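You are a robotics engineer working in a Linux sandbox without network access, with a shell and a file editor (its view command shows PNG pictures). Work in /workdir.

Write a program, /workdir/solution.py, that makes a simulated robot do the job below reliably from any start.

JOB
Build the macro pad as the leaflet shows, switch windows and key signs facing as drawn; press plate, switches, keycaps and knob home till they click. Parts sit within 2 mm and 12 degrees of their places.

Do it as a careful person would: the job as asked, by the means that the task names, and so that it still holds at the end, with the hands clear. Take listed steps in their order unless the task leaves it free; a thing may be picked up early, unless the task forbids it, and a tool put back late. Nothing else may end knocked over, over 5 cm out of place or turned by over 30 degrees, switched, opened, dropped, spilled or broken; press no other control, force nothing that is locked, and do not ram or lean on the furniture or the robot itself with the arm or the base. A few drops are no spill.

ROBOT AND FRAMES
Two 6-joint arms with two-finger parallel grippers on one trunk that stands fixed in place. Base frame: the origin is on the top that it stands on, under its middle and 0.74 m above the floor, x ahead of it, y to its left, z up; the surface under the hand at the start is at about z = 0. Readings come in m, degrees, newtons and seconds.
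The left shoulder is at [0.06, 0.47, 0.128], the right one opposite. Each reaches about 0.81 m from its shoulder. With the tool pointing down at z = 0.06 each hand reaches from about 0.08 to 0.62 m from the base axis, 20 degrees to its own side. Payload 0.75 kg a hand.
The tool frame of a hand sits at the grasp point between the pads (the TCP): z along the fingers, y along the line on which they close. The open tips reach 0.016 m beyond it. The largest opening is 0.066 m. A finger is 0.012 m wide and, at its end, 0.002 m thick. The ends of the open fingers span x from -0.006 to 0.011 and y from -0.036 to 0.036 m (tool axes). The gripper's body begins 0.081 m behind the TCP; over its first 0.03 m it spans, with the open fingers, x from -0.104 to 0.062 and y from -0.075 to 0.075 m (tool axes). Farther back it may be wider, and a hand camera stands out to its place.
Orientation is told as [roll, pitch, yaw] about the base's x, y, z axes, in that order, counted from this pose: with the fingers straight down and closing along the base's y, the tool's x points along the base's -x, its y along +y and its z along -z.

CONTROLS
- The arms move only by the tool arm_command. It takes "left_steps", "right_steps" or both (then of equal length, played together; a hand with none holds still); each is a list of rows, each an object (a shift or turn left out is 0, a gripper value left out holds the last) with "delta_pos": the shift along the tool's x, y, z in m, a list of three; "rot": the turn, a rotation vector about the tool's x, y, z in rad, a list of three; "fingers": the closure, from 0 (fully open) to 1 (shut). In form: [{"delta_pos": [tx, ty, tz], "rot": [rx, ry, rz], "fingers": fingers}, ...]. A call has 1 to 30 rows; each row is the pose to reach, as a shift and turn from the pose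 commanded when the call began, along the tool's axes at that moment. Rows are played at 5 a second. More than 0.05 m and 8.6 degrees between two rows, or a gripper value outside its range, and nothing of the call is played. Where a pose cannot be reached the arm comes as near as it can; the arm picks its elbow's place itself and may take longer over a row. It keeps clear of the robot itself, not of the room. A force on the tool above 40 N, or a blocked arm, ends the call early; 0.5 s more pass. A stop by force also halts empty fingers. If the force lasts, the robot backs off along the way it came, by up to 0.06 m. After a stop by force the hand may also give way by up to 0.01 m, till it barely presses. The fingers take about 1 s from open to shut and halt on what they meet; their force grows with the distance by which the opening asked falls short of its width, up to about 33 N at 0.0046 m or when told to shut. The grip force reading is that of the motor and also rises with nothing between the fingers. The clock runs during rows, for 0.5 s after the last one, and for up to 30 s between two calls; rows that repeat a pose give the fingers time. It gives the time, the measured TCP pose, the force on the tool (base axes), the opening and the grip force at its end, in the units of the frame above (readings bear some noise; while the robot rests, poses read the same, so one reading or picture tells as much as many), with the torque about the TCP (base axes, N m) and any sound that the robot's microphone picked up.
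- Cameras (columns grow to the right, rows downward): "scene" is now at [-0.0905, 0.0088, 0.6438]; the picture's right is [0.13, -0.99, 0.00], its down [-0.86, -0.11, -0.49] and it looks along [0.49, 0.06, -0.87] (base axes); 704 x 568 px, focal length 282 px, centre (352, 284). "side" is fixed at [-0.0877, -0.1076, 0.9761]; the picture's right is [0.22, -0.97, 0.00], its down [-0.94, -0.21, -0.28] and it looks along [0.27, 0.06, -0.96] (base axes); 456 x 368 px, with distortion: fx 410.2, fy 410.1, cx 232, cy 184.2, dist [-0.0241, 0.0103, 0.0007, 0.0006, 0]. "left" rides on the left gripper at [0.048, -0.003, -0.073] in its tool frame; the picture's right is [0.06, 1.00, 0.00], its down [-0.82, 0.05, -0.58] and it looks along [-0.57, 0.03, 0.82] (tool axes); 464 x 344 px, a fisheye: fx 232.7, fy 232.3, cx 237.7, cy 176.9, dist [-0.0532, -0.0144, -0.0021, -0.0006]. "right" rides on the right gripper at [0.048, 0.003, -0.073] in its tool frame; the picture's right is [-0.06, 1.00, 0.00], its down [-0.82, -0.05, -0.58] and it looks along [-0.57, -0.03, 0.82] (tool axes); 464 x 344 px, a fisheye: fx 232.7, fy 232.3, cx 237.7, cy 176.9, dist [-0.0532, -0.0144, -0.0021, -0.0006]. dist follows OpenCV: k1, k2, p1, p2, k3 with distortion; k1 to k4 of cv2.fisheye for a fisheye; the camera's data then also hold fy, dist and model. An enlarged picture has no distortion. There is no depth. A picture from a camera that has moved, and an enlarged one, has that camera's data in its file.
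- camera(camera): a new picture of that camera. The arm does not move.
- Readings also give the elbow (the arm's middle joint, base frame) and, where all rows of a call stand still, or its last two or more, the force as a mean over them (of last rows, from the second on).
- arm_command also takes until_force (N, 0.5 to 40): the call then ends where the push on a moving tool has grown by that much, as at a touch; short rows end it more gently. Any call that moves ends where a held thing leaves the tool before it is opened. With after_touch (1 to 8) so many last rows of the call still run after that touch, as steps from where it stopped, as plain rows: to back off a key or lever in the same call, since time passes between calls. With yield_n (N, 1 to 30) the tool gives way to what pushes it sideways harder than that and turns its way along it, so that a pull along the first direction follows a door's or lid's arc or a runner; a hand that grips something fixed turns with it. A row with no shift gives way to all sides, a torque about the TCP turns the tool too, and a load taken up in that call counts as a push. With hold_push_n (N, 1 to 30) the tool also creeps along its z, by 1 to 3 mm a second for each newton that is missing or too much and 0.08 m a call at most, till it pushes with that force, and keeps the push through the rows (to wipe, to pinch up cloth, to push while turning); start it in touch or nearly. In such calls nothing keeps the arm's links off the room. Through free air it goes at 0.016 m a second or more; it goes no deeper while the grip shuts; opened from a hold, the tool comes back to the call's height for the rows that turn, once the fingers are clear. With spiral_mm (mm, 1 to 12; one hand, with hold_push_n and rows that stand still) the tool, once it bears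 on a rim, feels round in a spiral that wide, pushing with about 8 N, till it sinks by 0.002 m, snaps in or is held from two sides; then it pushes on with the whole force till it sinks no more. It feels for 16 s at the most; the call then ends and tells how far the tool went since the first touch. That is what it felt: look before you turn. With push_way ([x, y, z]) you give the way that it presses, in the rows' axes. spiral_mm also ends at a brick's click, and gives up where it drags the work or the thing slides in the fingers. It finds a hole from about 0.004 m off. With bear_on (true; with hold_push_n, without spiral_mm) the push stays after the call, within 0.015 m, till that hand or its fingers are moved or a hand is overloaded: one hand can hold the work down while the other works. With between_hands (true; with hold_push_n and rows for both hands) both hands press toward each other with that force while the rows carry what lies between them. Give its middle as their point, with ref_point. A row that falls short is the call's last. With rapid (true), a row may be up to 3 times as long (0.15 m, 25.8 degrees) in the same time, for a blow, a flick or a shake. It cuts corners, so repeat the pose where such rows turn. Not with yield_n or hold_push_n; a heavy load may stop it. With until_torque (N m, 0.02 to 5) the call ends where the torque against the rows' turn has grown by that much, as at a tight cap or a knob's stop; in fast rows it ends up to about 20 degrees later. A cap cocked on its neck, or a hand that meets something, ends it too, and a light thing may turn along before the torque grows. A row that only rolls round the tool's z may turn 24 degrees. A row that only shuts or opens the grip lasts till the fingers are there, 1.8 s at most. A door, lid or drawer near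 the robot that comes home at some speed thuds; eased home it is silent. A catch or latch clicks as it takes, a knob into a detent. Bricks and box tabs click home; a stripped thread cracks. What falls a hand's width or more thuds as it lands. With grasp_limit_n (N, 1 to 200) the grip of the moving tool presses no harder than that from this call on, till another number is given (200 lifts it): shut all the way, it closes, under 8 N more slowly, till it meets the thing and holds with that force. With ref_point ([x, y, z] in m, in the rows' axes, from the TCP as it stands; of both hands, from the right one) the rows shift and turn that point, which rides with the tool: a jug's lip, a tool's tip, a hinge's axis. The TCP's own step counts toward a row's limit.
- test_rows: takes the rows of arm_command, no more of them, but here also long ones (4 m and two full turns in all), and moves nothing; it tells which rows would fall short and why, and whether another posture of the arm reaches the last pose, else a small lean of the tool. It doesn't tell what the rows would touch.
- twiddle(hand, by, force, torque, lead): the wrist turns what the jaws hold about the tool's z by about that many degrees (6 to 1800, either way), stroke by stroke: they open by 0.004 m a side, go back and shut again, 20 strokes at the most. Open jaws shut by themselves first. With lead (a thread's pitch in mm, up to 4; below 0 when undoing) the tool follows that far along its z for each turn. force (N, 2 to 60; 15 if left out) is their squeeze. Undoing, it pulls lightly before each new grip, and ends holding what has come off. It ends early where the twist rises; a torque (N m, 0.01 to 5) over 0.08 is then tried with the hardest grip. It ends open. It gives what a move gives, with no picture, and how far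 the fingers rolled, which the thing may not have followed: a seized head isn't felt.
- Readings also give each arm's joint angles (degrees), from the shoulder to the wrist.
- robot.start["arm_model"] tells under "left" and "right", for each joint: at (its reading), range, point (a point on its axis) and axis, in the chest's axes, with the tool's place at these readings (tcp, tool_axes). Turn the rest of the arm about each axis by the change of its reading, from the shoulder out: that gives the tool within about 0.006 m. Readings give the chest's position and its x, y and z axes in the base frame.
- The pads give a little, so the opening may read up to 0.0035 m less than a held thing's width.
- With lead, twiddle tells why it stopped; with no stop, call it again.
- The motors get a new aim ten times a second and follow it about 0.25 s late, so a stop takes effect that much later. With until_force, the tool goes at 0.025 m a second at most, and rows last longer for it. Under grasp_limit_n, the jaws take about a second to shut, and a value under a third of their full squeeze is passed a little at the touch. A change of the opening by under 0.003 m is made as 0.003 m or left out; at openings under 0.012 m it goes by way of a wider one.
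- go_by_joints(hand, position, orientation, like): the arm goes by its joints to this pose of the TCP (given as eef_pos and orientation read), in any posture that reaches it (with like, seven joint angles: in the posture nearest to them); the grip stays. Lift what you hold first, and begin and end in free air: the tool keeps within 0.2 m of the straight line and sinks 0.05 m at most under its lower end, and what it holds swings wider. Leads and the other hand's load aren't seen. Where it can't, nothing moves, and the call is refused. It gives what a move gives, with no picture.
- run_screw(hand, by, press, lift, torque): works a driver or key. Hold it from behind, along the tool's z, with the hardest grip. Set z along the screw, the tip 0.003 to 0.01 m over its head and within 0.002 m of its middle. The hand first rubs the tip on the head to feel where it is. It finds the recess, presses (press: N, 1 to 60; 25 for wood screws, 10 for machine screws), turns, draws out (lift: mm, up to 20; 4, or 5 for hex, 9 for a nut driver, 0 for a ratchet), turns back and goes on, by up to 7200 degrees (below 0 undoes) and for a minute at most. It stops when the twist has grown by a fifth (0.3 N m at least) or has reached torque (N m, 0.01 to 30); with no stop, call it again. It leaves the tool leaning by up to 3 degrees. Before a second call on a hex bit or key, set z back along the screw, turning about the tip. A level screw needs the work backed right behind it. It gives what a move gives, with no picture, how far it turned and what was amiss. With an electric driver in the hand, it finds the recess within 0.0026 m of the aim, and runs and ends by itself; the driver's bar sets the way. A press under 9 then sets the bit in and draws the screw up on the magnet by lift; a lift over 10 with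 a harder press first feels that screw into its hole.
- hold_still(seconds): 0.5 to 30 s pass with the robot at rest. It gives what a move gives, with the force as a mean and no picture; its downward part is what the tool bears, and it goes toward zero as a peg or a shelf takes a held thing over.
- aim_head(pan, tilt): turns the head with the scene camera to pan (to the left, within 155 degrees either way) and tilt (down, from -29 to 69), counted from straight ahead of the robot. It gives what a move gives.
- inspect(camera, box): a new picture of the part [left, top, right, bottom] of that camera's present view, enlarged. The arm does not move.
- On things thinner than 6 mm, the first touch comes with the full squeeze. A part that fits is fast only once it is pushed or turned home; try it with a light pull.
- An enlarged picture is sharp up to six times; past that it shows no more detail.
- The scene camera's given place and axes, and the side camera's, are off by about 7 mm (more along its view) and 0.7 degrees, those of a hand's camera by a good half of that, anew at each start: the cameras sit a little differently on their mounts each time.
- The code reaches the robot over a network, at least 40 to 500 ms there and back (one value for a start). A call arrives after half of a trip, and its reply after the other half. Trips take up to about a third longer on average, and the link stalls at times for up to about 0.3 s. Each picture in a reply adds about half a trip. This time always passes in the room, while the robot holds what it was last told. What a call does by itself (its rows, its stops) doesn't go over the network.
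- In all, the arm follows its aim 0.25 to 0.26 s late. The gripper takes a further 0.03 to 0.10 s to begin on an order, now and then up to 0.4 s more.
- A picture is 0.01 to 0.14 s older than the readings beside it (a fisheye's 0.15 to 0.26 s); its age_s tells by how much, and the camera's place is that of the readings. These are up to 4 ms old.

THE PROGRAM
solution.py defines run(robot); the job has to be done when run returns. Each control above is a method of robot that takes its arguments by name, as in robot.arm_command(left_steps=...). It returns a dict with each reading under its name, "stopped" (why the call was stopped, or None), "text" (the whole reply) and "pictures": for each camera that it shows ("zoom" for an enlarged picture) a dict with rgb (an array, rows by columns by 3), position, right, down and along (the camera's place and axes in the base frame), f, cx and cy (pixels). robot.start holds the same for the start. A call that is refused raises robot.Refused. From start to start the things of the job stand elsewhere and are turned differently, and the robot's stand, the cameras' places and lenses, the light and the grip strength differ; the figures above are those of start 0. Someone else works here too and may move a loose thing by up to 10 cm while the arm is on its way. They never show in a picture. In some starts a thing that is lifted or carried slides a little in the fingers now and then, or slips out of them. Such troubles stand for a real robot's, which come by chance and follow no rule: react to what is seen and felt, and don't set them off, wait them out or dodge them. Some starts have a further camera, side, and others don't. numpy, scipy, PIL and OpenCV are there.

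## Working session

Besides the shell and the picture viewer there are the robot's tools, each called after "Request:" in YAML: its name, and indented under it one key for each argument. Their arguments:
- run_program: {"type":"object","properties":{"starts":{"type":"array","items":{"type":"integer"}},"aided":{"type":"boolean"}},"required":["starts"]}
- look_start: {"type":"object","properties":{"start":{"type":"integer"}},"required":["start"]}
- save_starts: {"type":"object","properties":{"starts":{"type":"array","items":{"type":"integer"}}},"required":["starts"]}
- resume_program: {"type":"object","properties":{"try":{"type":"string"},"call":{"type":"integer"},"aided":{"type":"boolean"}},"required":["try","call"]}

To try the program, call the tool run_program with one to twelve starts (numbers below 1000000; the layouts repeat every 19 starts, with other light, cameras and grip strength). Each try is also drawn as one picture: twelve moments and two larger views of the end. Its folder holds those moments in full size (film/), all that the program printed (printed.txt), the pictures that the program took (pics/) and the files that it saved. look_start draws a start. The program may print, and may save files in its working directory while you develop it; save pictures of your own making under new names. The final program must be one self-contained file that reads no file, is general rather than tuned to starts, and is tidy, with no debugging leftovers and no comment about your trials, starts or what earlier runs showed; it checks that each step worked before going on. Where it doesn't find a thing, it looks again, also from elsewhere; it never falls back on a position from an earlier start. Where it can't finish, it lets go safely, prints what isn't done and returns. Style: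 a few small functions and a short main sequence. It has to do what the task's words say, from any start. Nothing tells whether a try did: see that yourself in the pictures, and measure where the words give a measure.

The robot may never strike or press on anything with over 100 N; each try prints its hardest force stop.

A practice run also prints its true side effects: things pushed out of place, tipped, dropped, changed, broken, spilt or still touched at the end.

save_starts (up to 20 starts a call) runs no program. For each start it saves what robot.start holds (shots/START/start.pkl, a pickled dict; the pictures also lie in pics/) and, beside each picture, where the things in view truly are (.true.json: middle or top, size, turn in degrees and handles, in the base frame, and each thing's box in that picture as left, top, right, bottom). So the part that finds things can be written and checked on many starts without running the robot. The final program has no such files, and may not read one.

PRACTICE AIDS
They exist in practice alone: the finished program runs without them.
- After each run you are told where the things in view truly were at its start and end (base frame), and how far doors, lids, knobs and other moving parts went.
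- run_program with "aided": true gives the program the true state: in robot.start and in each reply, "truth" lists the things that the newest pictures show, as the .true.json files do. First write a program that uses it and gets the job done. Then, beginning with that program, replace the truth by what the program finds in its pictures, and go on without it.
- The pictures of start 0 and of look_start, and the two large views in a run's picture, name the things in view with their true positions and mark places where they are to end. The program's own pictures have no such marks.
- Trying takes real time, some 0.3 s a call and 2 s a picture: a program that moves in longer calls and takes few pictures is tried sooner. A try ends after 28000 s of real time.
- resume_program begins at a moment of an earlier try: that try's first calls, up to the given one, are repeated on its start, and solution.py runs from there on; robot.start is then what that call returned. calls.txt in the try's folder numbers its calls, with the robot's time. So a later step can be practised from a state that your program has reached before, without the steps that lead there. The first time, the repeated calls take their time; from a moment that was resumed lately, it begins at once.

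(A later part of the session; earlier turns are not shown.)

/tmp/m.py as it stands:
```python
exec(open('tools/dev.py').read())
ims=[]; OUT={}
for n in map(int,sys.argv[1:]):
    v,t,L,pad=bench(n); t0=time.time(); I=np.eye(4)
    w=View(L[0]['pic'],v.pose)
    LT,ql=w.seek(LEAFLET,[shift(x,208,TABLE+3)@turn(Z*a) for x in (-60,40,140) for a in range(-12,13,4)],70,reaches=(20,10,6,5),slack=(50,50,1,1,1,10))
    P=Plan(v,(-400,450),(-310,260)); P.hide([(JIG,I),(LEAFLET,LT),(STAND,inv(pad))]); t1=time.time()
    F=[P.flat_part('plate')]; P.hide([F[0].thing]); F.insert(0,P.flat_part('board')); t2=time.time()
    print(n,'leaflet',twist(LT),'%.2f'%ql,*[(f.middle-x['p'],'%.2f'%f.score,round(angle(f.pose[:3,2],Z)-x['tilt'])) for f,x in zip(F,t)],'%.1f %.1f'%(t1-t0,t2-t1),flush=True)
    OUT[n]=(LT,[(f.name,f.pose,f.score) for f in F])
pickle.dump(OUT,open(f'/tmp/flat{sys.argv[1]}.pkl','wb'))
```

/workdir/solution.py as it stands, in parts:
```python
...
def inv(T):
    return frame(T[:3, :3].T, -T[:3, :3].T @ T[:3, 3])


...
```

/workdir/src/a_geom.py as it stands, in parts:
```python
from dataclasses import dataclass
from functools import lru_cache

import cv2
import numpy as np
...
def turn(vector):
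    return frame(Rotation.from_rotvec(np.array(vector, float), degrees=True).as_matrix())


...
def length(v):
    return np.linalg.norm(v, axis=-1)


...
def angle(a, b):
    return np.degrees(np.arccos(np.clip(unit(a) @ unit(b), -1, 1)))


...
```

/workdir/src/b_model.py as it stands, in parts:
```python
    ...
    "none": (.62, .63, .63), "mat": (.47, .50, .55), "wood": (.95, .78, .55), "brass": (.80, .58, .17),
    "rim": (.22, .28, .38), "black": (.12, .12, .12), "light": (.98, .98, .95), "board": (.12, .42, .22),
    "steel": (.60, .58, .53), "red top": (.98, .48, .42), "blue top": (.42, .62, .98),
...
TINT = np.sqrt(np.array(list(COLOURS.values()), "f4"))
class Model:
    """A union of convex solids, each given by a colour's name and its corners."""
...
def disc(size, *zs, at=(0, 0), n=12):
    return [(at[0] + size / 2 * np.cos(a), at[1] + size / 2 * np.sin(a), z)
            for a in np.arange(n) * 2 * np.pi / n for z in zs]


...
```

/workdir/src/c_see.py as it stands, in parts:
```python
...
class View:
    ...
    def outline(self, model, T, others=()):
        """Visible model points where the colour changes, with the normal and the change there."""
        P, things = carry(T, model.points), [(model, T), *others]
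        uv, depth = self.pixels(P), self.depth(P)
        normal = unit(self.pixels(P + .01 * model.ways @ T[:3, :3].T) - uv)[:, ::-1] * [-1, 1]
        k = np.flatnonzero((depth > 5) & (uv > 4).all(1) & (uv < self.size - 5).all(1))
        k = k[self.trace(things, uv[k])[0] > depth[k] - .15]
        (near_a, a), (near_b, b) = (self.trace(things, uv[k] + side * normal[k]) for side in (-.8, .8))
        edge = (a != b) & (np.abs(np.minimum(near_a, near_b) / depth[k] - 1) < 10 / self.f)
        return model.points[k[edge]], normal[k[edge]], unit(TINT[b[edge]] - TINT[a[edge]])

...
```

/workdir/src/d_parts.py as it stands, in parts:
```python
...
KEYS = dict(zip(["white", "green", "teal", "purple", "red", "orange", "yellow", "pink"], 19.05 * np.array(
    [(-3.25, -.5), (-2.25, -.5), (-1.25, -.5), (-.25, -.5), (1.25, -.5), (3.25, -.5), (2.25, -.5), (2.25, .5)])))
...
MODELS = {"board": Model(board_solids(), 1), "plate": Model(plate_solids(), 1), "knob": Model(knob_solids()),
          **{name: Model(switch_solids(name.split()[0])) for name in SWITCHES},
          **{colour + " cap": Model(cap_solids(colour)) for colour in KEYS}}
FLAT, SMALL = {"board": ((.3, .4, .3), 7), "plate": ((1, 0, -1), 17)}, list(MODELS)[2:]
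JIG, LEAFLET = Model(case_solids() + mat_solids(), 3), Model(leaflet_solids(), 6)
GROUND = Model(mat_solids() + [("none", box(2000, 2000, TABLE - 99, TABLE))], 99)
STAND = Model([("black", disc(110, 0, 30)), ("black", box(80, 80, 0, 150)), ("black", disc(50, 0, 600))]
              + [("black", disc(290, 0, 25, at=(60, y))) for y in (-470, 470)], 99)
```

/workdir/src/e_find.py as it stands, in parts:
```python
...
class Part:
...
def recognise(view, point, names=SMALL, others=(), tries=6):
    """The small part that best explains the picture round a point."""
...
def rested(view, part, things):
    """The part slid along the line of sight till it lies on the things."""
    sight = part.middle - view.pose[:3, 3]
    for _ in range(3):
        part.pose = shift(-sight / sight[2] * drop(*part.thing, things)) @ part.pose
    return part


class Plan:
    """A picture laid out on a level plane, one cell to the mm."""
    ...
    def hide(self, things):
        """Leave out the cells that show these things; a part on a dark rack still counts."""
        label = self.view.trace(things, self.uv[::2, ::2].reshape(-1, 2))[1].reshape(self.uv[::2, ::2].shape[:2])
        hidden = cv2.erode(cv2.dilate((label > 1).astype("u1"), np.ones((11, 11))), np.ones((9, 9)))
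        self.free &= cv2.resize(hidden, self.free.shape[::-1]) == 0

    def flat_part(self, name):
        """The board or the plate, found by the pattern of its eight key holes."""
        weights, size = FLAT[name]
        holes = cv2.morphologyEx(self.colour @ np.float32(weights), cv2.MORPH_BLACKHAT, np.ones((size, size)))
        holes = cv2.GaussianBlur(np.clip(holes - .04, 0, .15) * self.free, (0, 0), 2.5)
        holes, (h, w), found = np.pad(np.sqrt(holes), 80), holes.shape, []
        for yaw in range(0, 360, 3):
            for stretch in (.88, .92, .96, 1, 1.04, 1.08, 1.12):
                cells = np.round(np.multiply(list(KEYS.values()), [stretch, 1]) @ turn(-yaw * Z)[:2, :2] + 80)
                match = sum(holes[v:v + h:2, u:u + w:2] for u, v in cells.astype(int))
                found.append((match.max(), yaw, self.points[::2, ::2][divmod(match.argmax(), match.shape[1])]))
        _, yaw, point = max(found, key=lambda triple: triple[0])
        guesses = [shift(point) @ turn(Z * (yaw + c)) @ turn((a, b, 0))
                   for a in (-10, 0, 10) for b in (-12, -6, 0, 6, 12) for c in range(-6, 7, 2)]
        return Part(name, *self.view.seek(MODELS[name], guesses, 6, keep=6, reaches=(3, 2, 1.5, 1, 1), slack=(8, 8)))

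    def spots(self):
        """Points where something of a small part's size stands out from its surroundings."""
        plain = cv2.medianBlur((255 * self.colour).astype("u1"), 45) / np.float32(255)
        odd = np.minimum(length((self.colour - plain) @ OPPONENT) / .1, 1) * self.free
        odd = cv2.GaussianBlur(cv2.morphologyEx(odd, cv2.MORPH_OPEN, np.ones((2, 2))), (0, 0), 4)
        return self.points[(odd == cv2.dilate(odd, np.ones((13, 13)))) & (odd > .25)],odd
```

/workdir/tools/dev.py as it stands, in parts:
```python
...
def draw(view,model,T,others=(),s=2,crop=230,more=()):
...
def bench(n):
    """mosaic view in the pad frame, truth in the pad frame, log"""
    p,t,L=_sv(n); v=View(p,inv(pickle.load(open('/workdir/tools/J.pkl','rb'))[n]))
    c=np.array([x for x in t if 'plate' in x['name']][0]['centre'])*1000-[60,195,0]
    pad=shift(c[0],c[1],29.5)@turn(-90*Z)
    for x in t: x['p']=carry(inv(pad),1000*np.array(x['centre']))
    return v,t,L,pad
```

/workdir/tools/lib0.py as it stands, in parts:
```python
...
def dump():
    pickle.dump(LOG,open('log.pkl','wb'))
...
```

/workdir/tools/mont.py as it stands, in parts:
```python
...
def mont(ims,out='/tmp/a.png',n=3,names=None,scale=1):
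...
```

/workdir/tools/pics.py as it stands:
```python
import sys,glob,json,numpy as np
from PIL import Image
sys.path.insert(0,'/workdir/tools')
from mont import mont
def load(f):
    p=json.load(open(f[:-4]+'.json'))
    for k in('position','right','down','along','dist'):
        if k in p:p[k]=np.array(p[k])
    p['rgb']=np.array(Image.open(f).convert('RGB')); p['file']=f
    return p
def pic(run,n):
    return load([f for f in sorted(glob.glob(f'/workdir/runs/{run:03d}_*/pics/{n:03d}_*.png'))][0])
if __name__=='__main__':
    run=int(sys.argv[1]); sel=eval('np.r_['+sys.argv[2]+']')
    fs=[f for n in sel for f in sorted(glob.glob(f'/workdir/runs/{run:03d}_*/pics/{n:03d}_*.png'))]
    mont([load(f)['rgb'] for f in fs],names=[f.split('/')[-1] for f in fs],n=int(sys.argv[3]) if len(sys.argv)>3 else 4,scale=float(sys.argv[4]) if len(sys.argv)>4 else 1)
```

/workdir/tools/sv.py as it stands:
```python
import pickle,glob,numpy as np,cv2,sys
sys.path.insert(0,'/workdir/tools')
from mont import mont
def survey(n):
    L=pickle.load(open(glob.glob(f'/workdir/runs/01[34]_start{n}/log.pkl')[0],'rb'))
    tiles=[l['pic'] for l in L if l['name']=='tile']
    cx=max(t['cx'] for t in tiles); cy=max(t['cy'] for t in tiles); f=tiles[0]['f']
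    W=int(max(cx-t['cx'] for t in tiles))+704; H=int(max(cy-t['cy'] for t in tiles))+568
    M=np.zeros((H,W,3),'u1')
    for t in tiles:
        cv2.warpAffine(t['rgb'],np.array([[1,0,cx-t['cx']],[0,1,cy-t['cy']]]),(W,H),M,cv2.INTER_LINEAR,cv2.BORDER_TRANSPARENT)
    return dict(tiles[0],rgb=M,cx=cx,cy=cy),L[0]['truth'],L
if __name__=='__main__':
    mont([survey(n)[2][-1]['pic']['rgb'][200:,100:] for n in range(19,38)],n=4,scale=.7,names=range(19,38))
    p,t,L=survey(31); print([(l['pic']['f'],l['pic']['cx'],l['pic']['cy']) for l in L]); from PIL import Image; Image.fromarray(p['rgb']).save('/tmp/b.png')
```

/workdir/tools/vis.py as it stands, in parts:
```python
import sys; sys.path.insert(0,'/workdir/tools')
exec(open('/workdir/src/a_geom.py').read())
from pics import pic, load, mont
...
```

View /tmp/a.png

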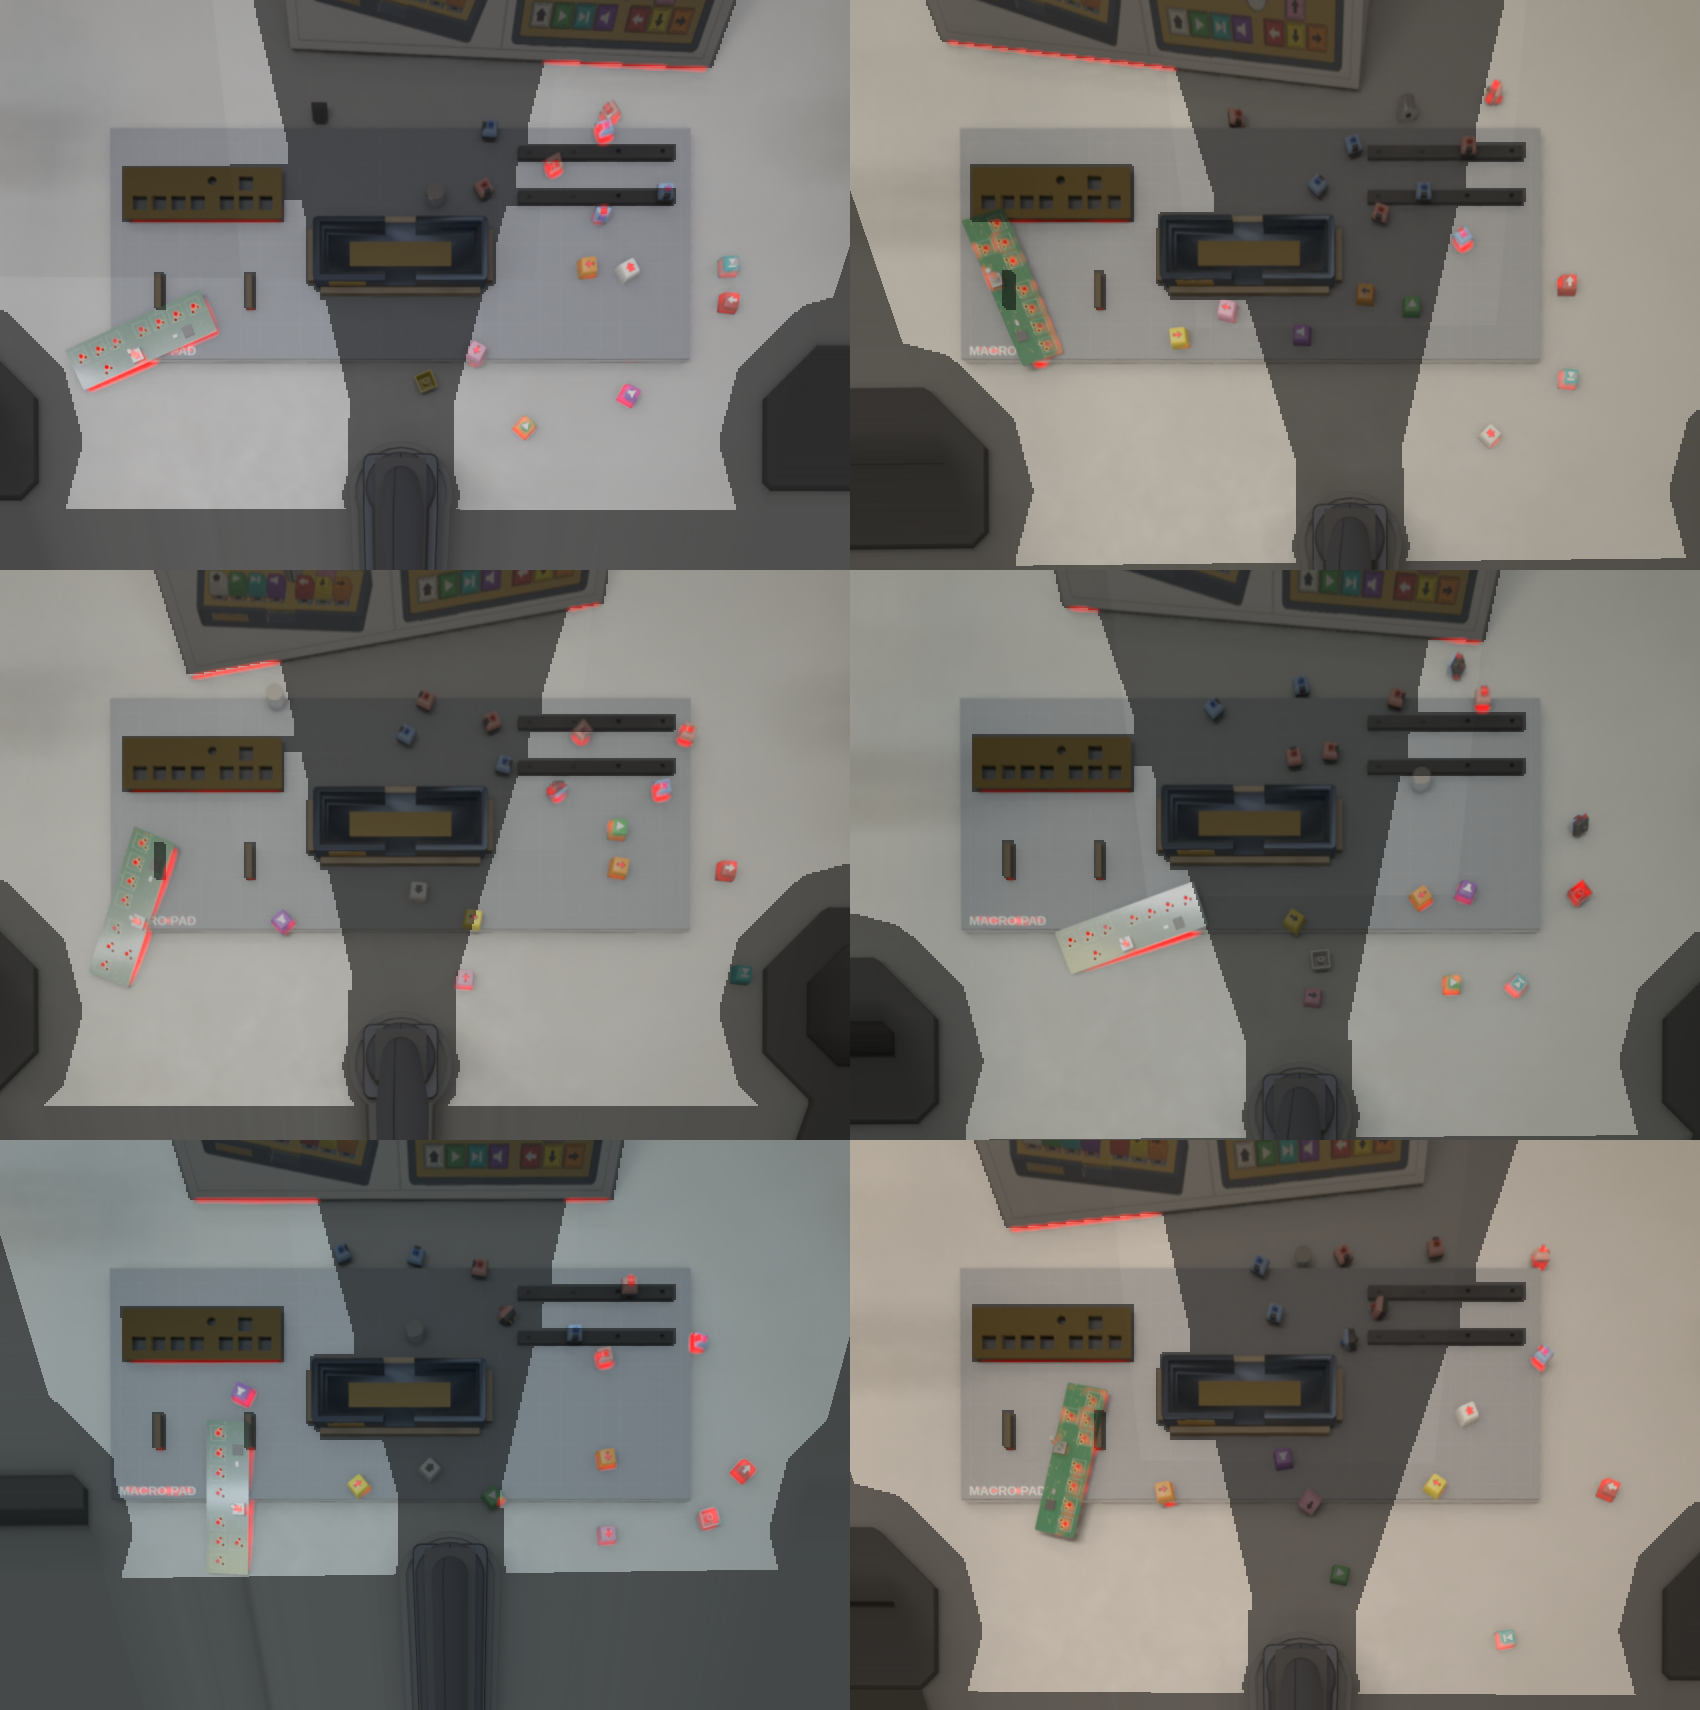

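```bash
cd /workdir; python3 - <<'E'
s=open('src/e_find.py').read()
a=s.index('        holes, (h, w), found'); b=s.index('        _, yaw, point')
s=s[:a]+'''        holes, (h, w), found = np.pad(np.sqrt(holes), 90), holes.shape, []
        for yaw, stretch in product(range(0, 360, 3), np.arange(.88, 1.13, .04)):
            cells = (np.add(list(KEYS.values()), [[(0, 0)], [(9.5, 0)]]) * [stretch, 1]) @ turn(-yaw * Z)[:2, :2]
            on, between = (sum(holes[v:v + h:2, u:u + w:2] for u, v in row) for row in (cells + 90.5).astype(int))
            k = np.unravel_index((on - between).argmax(), on.shape)
            found.append((on[k] - between[k], yaw, self.points[::2, ::2][k]))
'''+s[b:]
open('src/e_find.py','w').write(s)
s=open('src/a_geom.py').read()
s=s.replace("from functools import lru_cache\n","from functools import lru_cache\nfrom itertools import product\n"); open('src/a_geom.py','w').write(s)
s=open('src/d_parts.py').read()
a=s.index('STAND =')
s=s[:a]+'''STAND = Model([("black", disc(116, 0, 10)), ("black", box(84, 84, 0, 40) + disc(60, 500, at=(-130, 0)))]
              + [("black", disc(236, 0, 20, at=(60, y))) for y in (-470, 470)], 99)
'''
open('src/d_parts.py','w').write(s)
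E
export OMP_NUM_THREADS=1; python3 /tmp/m.py $(seq 19 28) > /tmp/o1 & python3 /tmp/m.py $(seq 29 37) > /tmp/o2; wait; cat /tmp/o1 /tmp/o2 | sed 's/leaflet.*\] 0\.[0-9]* (array/(/'
```

```text
19 (([ 0.02,  0.02, -0.51]), '0.84', 1) (array([ 0.68, -1.34,  2.89]), '0.78', 1) 0.4 9.8
20 (([-0.58,  1.44, -1.73]), '0.75', 0) (array([ 0.85, -1.7 ,  3.02]), '0.77', 2) 0.3 9.9
21 (([184.12, 214.44,  -4.75]), '0.18', 16) (array([ 0.89, -1.71,  3.31]), '0.74', 2) 0.3 8.7
22 (([288.33, 232.6 ,  -8.99]), '0.20', 16) (array([ 0.42, -0.75,  1.97]), '0.77', 2) 0.3 8.7
23 (([-0.59,  1.63, -2.24]), '0.81', 0) (array([ 1.09, -1.65,  2.87]), '0.76', 2) 0.3 9.3
24 (([0.11, 0.44, 0.57]), '0.72', 0) (array([ 0.46, -1.28,  2.28]), '0.73', 2) 0.3 10.1
25 (([ 2.27, -1.54,  2.86]), '0.84', 0) (array([ 1.34, -2.12,  3.45]), '0.73', 2) 0.3 10.3
26 (([ 0.16,  0.44, -1.41]), '0.83', 1) (array([ 0.78, -1.43,  2.61]), '0.76', 2) 0.3 10.2
27 (([ 0.78, -0.7 ,  1.27]), '0.88', 0) (array([ 0.66, -0.99,  2.02]), '0.80', 2) 0.3 10.2
28 (([88.96, -8.57, -0.17]), '0.14', 13) (array([ 1.02, -1.67,  2.93]), '0.78', 1) 0.3 10.3
29 (([171.  , 222.07,  -7.72]), '0.17', 9) (array([ 0.34, -0.66,  1.65]), '0.77', 2) 0.4 9.9
30 (([180.89, 175.08, -15.31]), '0.16', 2) (array([ 0.46, -0.89,  2.02]), '0.75', 2) 0.3 9.7
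31 (([ 0.19,  4.2 , -9.33]), '0.21', 12) (array([ 0.1 , -0.25,  0.86]), '0.79', 2) 0.3 8.5
32 (([ 0.23,  1.14, -0.51]), '0.79', 1) (array([ 0.41, -0.69,  1.83]), '0.78', 2) 0.3 8.8
33 (([ 0.41,  0.51, -1.73]), '0.55', -9) (array([ 0.63, -1.17,  2.2 ]), '0.76', 2) 0.3 9.2
34 (([279.75, 160.02, -14.7 ]), '0.21', 10) (array([ 0.4 , -1.33,  2.47]), '0.74', 2) 0.3 9.9
35 (([ 5.74, -4.3 , 12.6 ]), '0.67', -2) (array([ 0.74, -1.43,  2.66]), '0.79', 2) 0.4 10.3
36 (([ -3.44,   2.54, -13.85]), '0.50', 5) (array([ 0.87, -1.35,  3.2 ]), '0.75', 2) 0.4 10.4
37 (([178.71, 208.15,  -9.13]), '0.18', 6) (array([ 0.7 , -1.4 ,  2.41]), '0.74', 2) 0.3 10.3
```

```bash
cd /workdir; python3 - <<'E'
s=open('src/e_find.py').read()
a=s.index('        holes = cv2.morphologyEx(self.colour @'); b=s.index('        holes, (h, w), found')
s=s[:a]+'''        shade = (100 + 150 * self.colour @ weights).astype("u1")
        holes = cv2.subtract(cv2.medianBlur(shade, size), shade).clip(5, 30) - 5.
        holes = cv2.GaussianBlur(holes * self.free, (0, 0), 2.5)
'''+s[b:]
open('src/e_find.py','w').write(s)
s=open('src/d_parts.py').read()
s=s.replace('{"board": ((.3, .4, .3), 7), "plate": ((1, 0, -1), 17)}','{"plate": ((1, 0, -1), 35), "board": ((.3, .4, .3), 11)}')
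open('src/d_parts.py','w').write(s)
s=open('src/b_model.py').read()
s=s.replace('"board": (.12, .42, .22)','"board": (.62, .63, .63)')
open('src/b_model.py','w').write(s)
s=open('src/c_see.py').read()
s=s.replace('''edge = (a != b) &''','''edge = (TINT[a] != TINT[b]).any(1) &''')
open('src/c_see.py','w').write(s)
E
export OMP_NUM_THREADS=1; python3 /tmp/m.py $(seq 19 28) > /tmp/o1 & python3 /tmp/m.py $(seq 29 37) > /tmp/o2; wait; cat /tmp/o1 /tmp/o2 | sed 's/leaflet.*\] 0\.[0-9]* (array/(/'
```

```text
19 (([ 0.05,  0.05, -0.53]), '0.85', 1) (array([ 0.67, -1.33,  2.87]), '0.78', 1) 0.4 9.9
20 (([-1.14,  1.98, -3.26]), '0.84', 1) (array([ 0.86, -1.73,  3.07]), '0.77', 2) 0.3 9.4
21 (([201.59, 224.24,   0.95]), '0.18', 10) (array([ 0.91, -1.74,  3.36]), '0.74', 2) 0.3 9.6
22 (([302.69, 230.56,  -8.91]), '0.22', 14) (array([ 0.44, -0.81,  2.06]), '0.77', 2) 0.3 9.6
23 (([-1.04,  2.16, -3.6 ]), '0.86', 1) (array([ 1.15, -1.74,  2.99]), '0.76', 2) 0.3 9.6
24 (([-0.03,  0.55,  0.2 ]), '0.86', 1) (array([ 0.46, -1.28,  2.27]), '0.73', 2) 0.3 8.9
25 (([-2.23,  2.63, -5.09]), '0.78', 0) (array([ 1.36, -2.15,  3.49]), '0.73', 2) 0.3 8.6
26 (([-0.06,  0.61, -1.87]), '0.84', 1) (array([ 0.8 , -1.46,  2.66]), '0.76', 2) 0.3 9.6
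27 (([-0.39,  0.78, -1.97]), '0.76', 1) (array([ 0.65, -0.97,  1.99]), '0.80', 2) 0.3 9.0
28 (([-37.96, 277.43,   3.49]), '0.17', 14) (array([ 1.04, -1.7 ,  2.98]), '0.78', 1) 0.3 10.1
29 (([168.05, 252.29,   5.18]), '0.19', 8) (array([ 0.39, -0.76,  1.81]), '0.77', 2) 0.4 9.6
30 (([-0.33,  0.42, -0.87]), '0.78', 0) (array([ 0.47, -0.93,  2.08]), '0.75', 2) 0.3 9.8
31 (([151.47, 270.72,  -0.17]), '0.17', 12) (array([ 0.12, -0.31,  0.94]), '0.79', 2) 0.3 10.1
32 (([-0.16,  1.51, -1.49]), '0.85', 1) (array([ 0.43, -0.73,  1.9 ]), '0.78', 2) 0.3 10.0
33 (([ 0.32, -0.37, -0.4 ]), '0.90', 1) (array([ 0.64, -1.19,  2.23]), '0.76', 2) 0.3 9.7
34 (([-0.61,  0.68, -0.8 ]), '0.67', 0) (array([ 0.4 , -1.35,  2.49]), '0.74', 2) 0.3 8.7
35 (([-1.36,  2.53, -3.94]), '0.88', 1) (array([ 0.75, -1.44,  2.68]), '0.79', 2) 0.3 8.8
36 (([ 0.36,  0.27, -1.53]), '0.85', 1) (array([ 0.89, -1.38,  3.27]), '0.75', 2) 0.3 9.6
37 (([-0.72,  0.84, -2.34]), '0.73', 1) (array([ 0.78, -1.55,  2.62]), '0.74', 2) 0.3 9.8
```

```bash
cd /workdir; python3 - <<'E'
s=open('src/e_find.py').read()
s=s.replace("cv2.subtract(cv2.medianBlur(shade, size), shade).clip(5, 30) - 5.","cv2.absdiff(cv2.medianBlur(shade, size), shade).clip(5, 30) - 5.")
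s=s.replace("[[(0, 0)], [(9.5, 0)]]","[[(0, 2)], [(9.5, 2)]]")
open('src/e_find.py','w').write(s)
s=open('src/d_parts.py').read()
s=s.replace('((.3, .4, .3), 11)','((1, 0, 0), 11)')
open('src/d_parts.py','w').write(s)
E
export OMP_NUM_THREADS=1; python3 /tmp/m.py $(seq 19 28) > /tmp/o1 & python3 /tmp/m.py $(seq 29 37) > /tmp/o2; wait; cat /tmp/o1 /tmp/o2 | sed 's/leaflet.*\] 0\.[0-9]* (array/(/'
```

```text
19 (([-0.  ,  0.1 , -0.66]), '0.85', 1) (array([ 0.67, -1.32,  2.86]), '0.78', 1) 0.4 10.7
20 (([-1.04,  1.87, -2.96]), '0.84', 1) (array([ 0.86, -1.73,  3.06]), '0.77', 2) 0.3 10.2
21 (([ 0.04,  0.16, -0.17]), '0.80', 1) (array([ 0.91, -1.74,  3.36]), '0.74', 2) 0.3 10.7
22 (([ 0.53, -0.11,  0.78]), '0.77', 1) (array([ 0.41, -0.75,  1.96]), '0.77', 2) 0.3 9.7
23 (([-1.07,  2.19, -3.69]), '0.86', 1) (array([ 1.12, -1.7 ,  2.93]), '0.76', 2) 0.3 10.1
24 (([0.11, 0.35, 0.75]), '0.86', 1) (array([ 0.46, -1.27,  2.26]), '0.73', 2) 0.3 10.8
25 (([-2.27,  2.67, -5.17]), '0.78', 0) (array([ 1.35, -2.13,  3.47]), '0.73', 2) 0.3 10.5
26 (([-0.07,  0.58, -1.85]), '0.84', 1) (array([ 0.8 , -1.46,  2.66]), '0.76', 2) 0.3 9.9
27 (([-25.35, 110.83,  -9.59]), '0.61', -1) (array([ 30.87, -98.89,  -4.88]), '0.37', 13) 0.3 9.9
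28 (([-0.19,  0.59, -2.27]), '0.74', 4) (array([ 1.04, -1.7 ,  2.98]), '0.78', 1) 0.3 10.0
29 (([ 59.62, 146.47,  -6.05]), '0.60', 14) (array([ -62.63, -141.47,   -7.69]), '0.42', 3) 0.4 9.8
30 (([ 69.07, 127.42, -10.22]), '0.37', 11) (array([-28.11, -83.63,   3.18]), '0.55', 13) 0.3 9.5
31 (([ 0.45, -0.27,  0.58]), '0.72', 2) (array([ 0.12, -0.32,  0.95]), '0.79', 2) 0.3 9.7
32 (([-0.16,  1.51, -1.49]), '0.85', 1) (array([ 0.44, -0.73,  1.9 ]), '0.78', 2) 0.3 10.0
33 (([ 0.3 , -0.32, -0.52]), '0.90', 1) (array([ 0.64, -1.19,  2.23]), '0.76', 2) 0.3 9.6
34 (([ 36.1 ,  90.97, -14.13]), '0.59', 9) (array([-32.4 , -82.1 ,   1.53]), '0.46', 1) 0.3 10.0
35 (([-1.36,  2.53, -3.94]), '0.88', 1) (array([ 0.75, -1.44,  2.68]), '0.79', 2) 0.3 9.7
36 (([ 0.35,  0.28, -1.58]), '0.85', 1) (array([ 0.88, -1.36,  3.23]), '0.75', 2) 0.3 9.8
37 (([-0.67,  0.76, -2.2 ]), '0.73', 1) (array([ 0.74, -1.48,  2.53]), '0.74', 2) 0.3 9.5
```

```bash
cd /workdir; python3 - <<'E'
s=open('src/e_find.py').read()
s=s.replace("weights, size = FLAT[name]","weights, size, contrast = FLAT[name]").replace("cv2.absdiff(cv2.medianBlur","contrast(cv2.medianBlur")
open('src/e_find.py','w').write(s)
s=open('src/d_parts.py').read()
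s=s.replace('FLAT, SMALL = {"plate": ((1, 0, -1), 35), "board": ((1, 0, 0), 11)}, list(MODELS)[2:]','FLAT = {"plate": ((1, 0, -1), 35, cv2.subtract), "board": ((1, 0, 0), 11, cv2.absdiff)}\nSMALL = [name for name in MODELS if name not in FLAT]')
open('src/d_parts.py','w').write(s)
E
cat > /tmp/s.py <<'E'
exec(open('tools/dev.py').read())
F={**pickle.load(open('/tmp/flat19.pkl','rb')),**pickle.load(open('/tmp/flat29.pkl','rb'))}; I=np.eye(4); OUT={}
for n in map(int,sys.argv[1:]):
    v,t,L,pad=bench(n); t0=time.time(); P=Plan(v,(-400,450),(-310,260)); big=[(JIG,I),(LEAFLET,F[n][0]),(STAND,inv(pad))]+[(MODELS[a],T) for a,T,_ in F[n][1]]
    P.hide(big); S,odd=P.spots()
    R=sorted((rested(v,recognise(v,s+5*Z),[(GROUND,I)]) for s in S),key=lambda p:-p.score); K=[]
    for r in R:
        if all(length(r.middle-k.middle)>11 for k in K): K.append(r)
    out=[]; used=set()
    for x in t[2:]:
        name=x['name'].replace('pad ','').replace('keycap','cap'); d=[length(k.middle-x['p']) for k in K]; i=np.argmin(d); k=K[i]; used.add(i) if d[i]<12 else 0
        tl=angle(k.pose[:3,2],Z)
        if d[i]>3 or k.name!=name or abs(tl-x['tilt'])>12 or k.score<.45: out.append(f"[{name} t{x['tilt']}: {k.name} d{d[i]:.0f} t{tl:.0f} s{k.score:.2f}]")
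    print(n,len(S),'%.0fs'%(time.time()-t0),*out,'\n     rest:',*[f'{k.name} {k.score:.2f};' for i,k in enumerate(K) if i not in used][:7],flush=True)
    OUT[n]=[(k.name,k.pose,k.score) for k in K]
pickle.dump(OUT,open(f'/tmp/small{sys.argv[1]}.pkl','wb'))
E
export OMP_NUM_THREADS=1; python3 /tmp/m.py $(seq 19 28) > /tmp/o1 & python3 /tmp/m.py $(seq 29 37) > /tmp/o2; wait; cat /tmp/o1 /tmp/o2 | grep -o "'0\.[0-9]*'" | tr '\n' ' '; echo;  python3 /tmp/s.py $(seq 19 28) > /tmp/o1 & python3 /tmp/s.py $(seq 29 37) > /tmp/o2; wait; cat /tmp/o1 /tmp/o2
```

```text
'0.85' '0.78' '0.84' '0.77' '0.80' '0.74' '0.77' '0.77' '0.86' '0.76' '0.86' '0.73' '0.78' '0.73' '0.84' '0.76' '0.75' '0.80' '0.74' '0.78' '0.80' '0.77' '0.78' '0.75' '0.72' '0.79' '0.85' '0.78' '0.90' '0.76' '0.67' '0.74' '0.88' '0.79' '0.85' '0.75' '0.73' '0.74' 
19 80 25s [red switch t123: knob d3 t100 s0.73] [red switch t31: red switch d2 t35 s0.39] [blue switch t0: blue switch d2 t20 s0.61] [blue switch t0: blue switch d8 t53 s0.25] 
     rest: orange cap 0.88; pink cap 0.49; white cap 0.47; white cap 0.47; white cap 0.45; white cap 0.43; white cap 0.42;
20 81 23s [blue switch t0: blue switch d1 t22 s0.45] [blue switch t123: blue switch d1 t114 s0.30] 
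     rest: orange cap 0.82; pink cap 0.47; white cap 0.46; white cap 0.45; white cap 0.45; white cap 0.44; white cap 0.42;
21 65 19s [white cap t0: white cap d4 t22 s0.27] 
     rest: orange cap 0.83; white cap 0.47; white cap 0.47; white cap 0.46; pink cap 0.46; white cap 0.45; white cap 0.44;
22 71 20s [blue switch t0: blue switch d1 t19 s0.51] [yellow cap t0: yellow cap d5 t92 s0.25] 
     rest: orange cap 0.81; white cap 0.47; white cap 0.47; white cap 0.45; white cap 0.45; pink cap 0.41; white cap 0.34;
23 77 21s [red switch t123: red switch d4 t166 s0.48] [blue switch t31: blue switch d17 t144 s0.36] [blue switch t123: blue switch d2 t144 s0.36] [blue switch t123: white cap d20 t127 s0.29] [white cap t180: white cap d5 t132 s0.44] 
     rest: orange cap 0.81; white cap 0.47; pink cap 0.46; white cap 0.44; white cap 0.41; white cap 0.40; white cap 0.38;
24 83 23s [blue switch t105: blue switch d2 t137 s0.64] [blue switch t32: white cap d4 t129 s0.40] 
     rest: orange cap 0.83; white cap 0.47; white cap 0.46; white cap 0.46; white cap 0.45; pink cap 0.44; white cap 0.43;
25 76 20s [red switch t0: white cap d37 t127 s0.23] [blue switch t0: blue switch d7 t35 s0.40] [blue switch t0: blue switch d3 t17 s0.52] [blue switch t0: blue switch d1 t20 s0.50] [white cap t0: white cap d6 t43 s0.36] 
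     rest: orange cap 0.82; white cap 0.46; white cap 0.45; white cap 0.45; white cap 0.45; white cap 0.41; white cap 0.41;
26 87 25s [red switch t90: red switch d12 t90 s0.58] [blue switch t90: blue switch d1 t88 s0.38] [white cap t0: white cap d5 t28 s0.31] 
     rest: red switch 0.58; white cap 0.47; white cap 0.46; orange cap 0.46; white cap 0.45; white cap 0.45; pink cap 0.43;
27 68 19s [blue switch t123: red switch d2 t140 s0.58] 
     rest: orange cap 0.83; white cap 0.47; white cap 0.46; white cap 0.46; white cap 0.45; white cap 0.43; pink cap 0.40;
28 77 19s [red switch t90: red switch d1 t93 s0.40] [blue switch t0: blue switch d12 t4 s0.65] [blue switch t0: blue switch d3 t21 s0.53] [white cap t0: white cap d4 t36 s0.36] 
     rest: orange cap 0.85; white cap 0.46; white cap 0.44; white cap 0.44; white cap 0.43; white cap 0.43; white cap 0.41;
29 85 27s [blue switch t0: blue switch d1 t20 s0.50] [blue switch t0: blue switch d2 t21 s0.54] [blue switch t31: blue switch d2 t18 s0.52] [white cap t0: white cap d6 t53 s0.30] 
     rest: orange cap 0.84; pink cap 0.51; white cap 0.47; white cap 0.46; white cap 0.44; white cap 0.44; white cap 0.43;
30 73 21s [red switch t0: red switch d2 t19 s0.49] [blue switch t105: blue switch d1 t91 s0.26] [white cap t0: white cap d5 t50 s0.10] 
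     rest: orange cap 0.85; white cap 0.46; white cap 0.46; white cap 0.42; white cap 0.42; white cap 0.42; white cap 0.37;
31 78 24s [red switch t123: blue switch d1 t135 s0.72] 
     rest: orange cap 0.81; white cap 0.46; white cap 0.44; white cap 0.43; pink cap 0.39; white cap 0.38; white cap 0.35;
32 75 22s [red switch t24: white cap d2 t54 s0.21] [blue switch t0: blue switch d2 t18 s0.50] [white cap t0: white cap d2 t13 s0.44] 
     rest: orange cap 0.85; white cap 0.45; white cap 0.45; white cap 0.45; white cap 0.43; white cap 0.41; white cap 0.39;
33 85 24s [white cap t180: white cap d1 t170 s0.43] [red cap t180: red cap d3 t160 s0.44] 
     rest: orange cap 0.85; white cap 0.45; white cap 0.45; white cap 0.44; white cap 0.43; white cap 0.42; white cap 0.36;
34 82 22s 
     rest: orange cap 0.83; pink cap 0.62; white cap 0.48; white cap 0.46; white cap 0.45; white cap 0.45; white cap 0.45;
35 80 22s [red switch t0: red switch d3 t21 s0.43] [red switch t31: red switch d2 t12 s0.47] [blue switch t0: blue switch d3 t26 s0.52] [blue switch t73: blue switch d1 t76 s0.42] [white cap t0: white cap d6 t36 s0.36] [red cap t180: red cap d1 t167 s0.49] 
     rest: orange cap 0.87; pink cap 0.49; white cap 0.46; white cap 0.45; white cap 0.45; white cap 0.44; white cap 0.44;
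36 67 18s [red switch t0: red switch d2 t17 s0.46] [red switch t0: red switch d8 t62 s0.17] [blue switch t0: blue switch d7 t44 s0.33] 
     rest: orange cap 0.86; white cap 0.47; white cap 0.46; white cap 0.46; white cap 0.45; white cap 0.41; knob 0.36;
37 86 24s 
     rest: orange cap 0.72; pink cap 0.70; white cap 0.46; white cap 0.46; white cap 0.46; white cap 0.44; knob 0.44;
```

```bash
cd /workdir; cat > /tmp/l.py <<'E'
exec(open('tools/dev.py').read())
S={**pickle.load(open('/tmp/small19.pkl','rb')),**pickle.load(open('/tmp/small29.pkl','rb'))}; ims=[]; names=[]
for n in (19,20,21,22,23,25,26,28,29,32,35,36):
    v,t,L,pad=bench(n); K=[Part(*k) for k in S[n]]; sel=[]
    for x in t[2:]:
        name=x['name'].replace('pad ','').replace('keycap','cap'); d=[length(k.middle-x['p']) for k in K]; i=np.argmin(d); k=K[i]
        tl=angle(k.pose[:3,2],Z)
        if d[i]>3 or k.name!=name or abs(tl-x['tilt'])>12 or k.score<.45: sel.append((k,f"{n} {name[:6]} t{x['tilt']} {k.score:.2f}"))
    if n<22: sel+=[(k,'%s %.2f'%(k.name,k.score)) for k in [k for k in K if k.name=='pink cap'][:1]+[k for k in K if k.name=='white cap'][1:3]]
    for k,nm in sel: ims.append(draw(v,*k.thing,s=3,crop=90)); names.append(nm)
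mont(ims[:50],n=10,names=names)
E
OMP_NUM_THREADS=1 python3 /tmp/l.py
```

```text
(no output)
```

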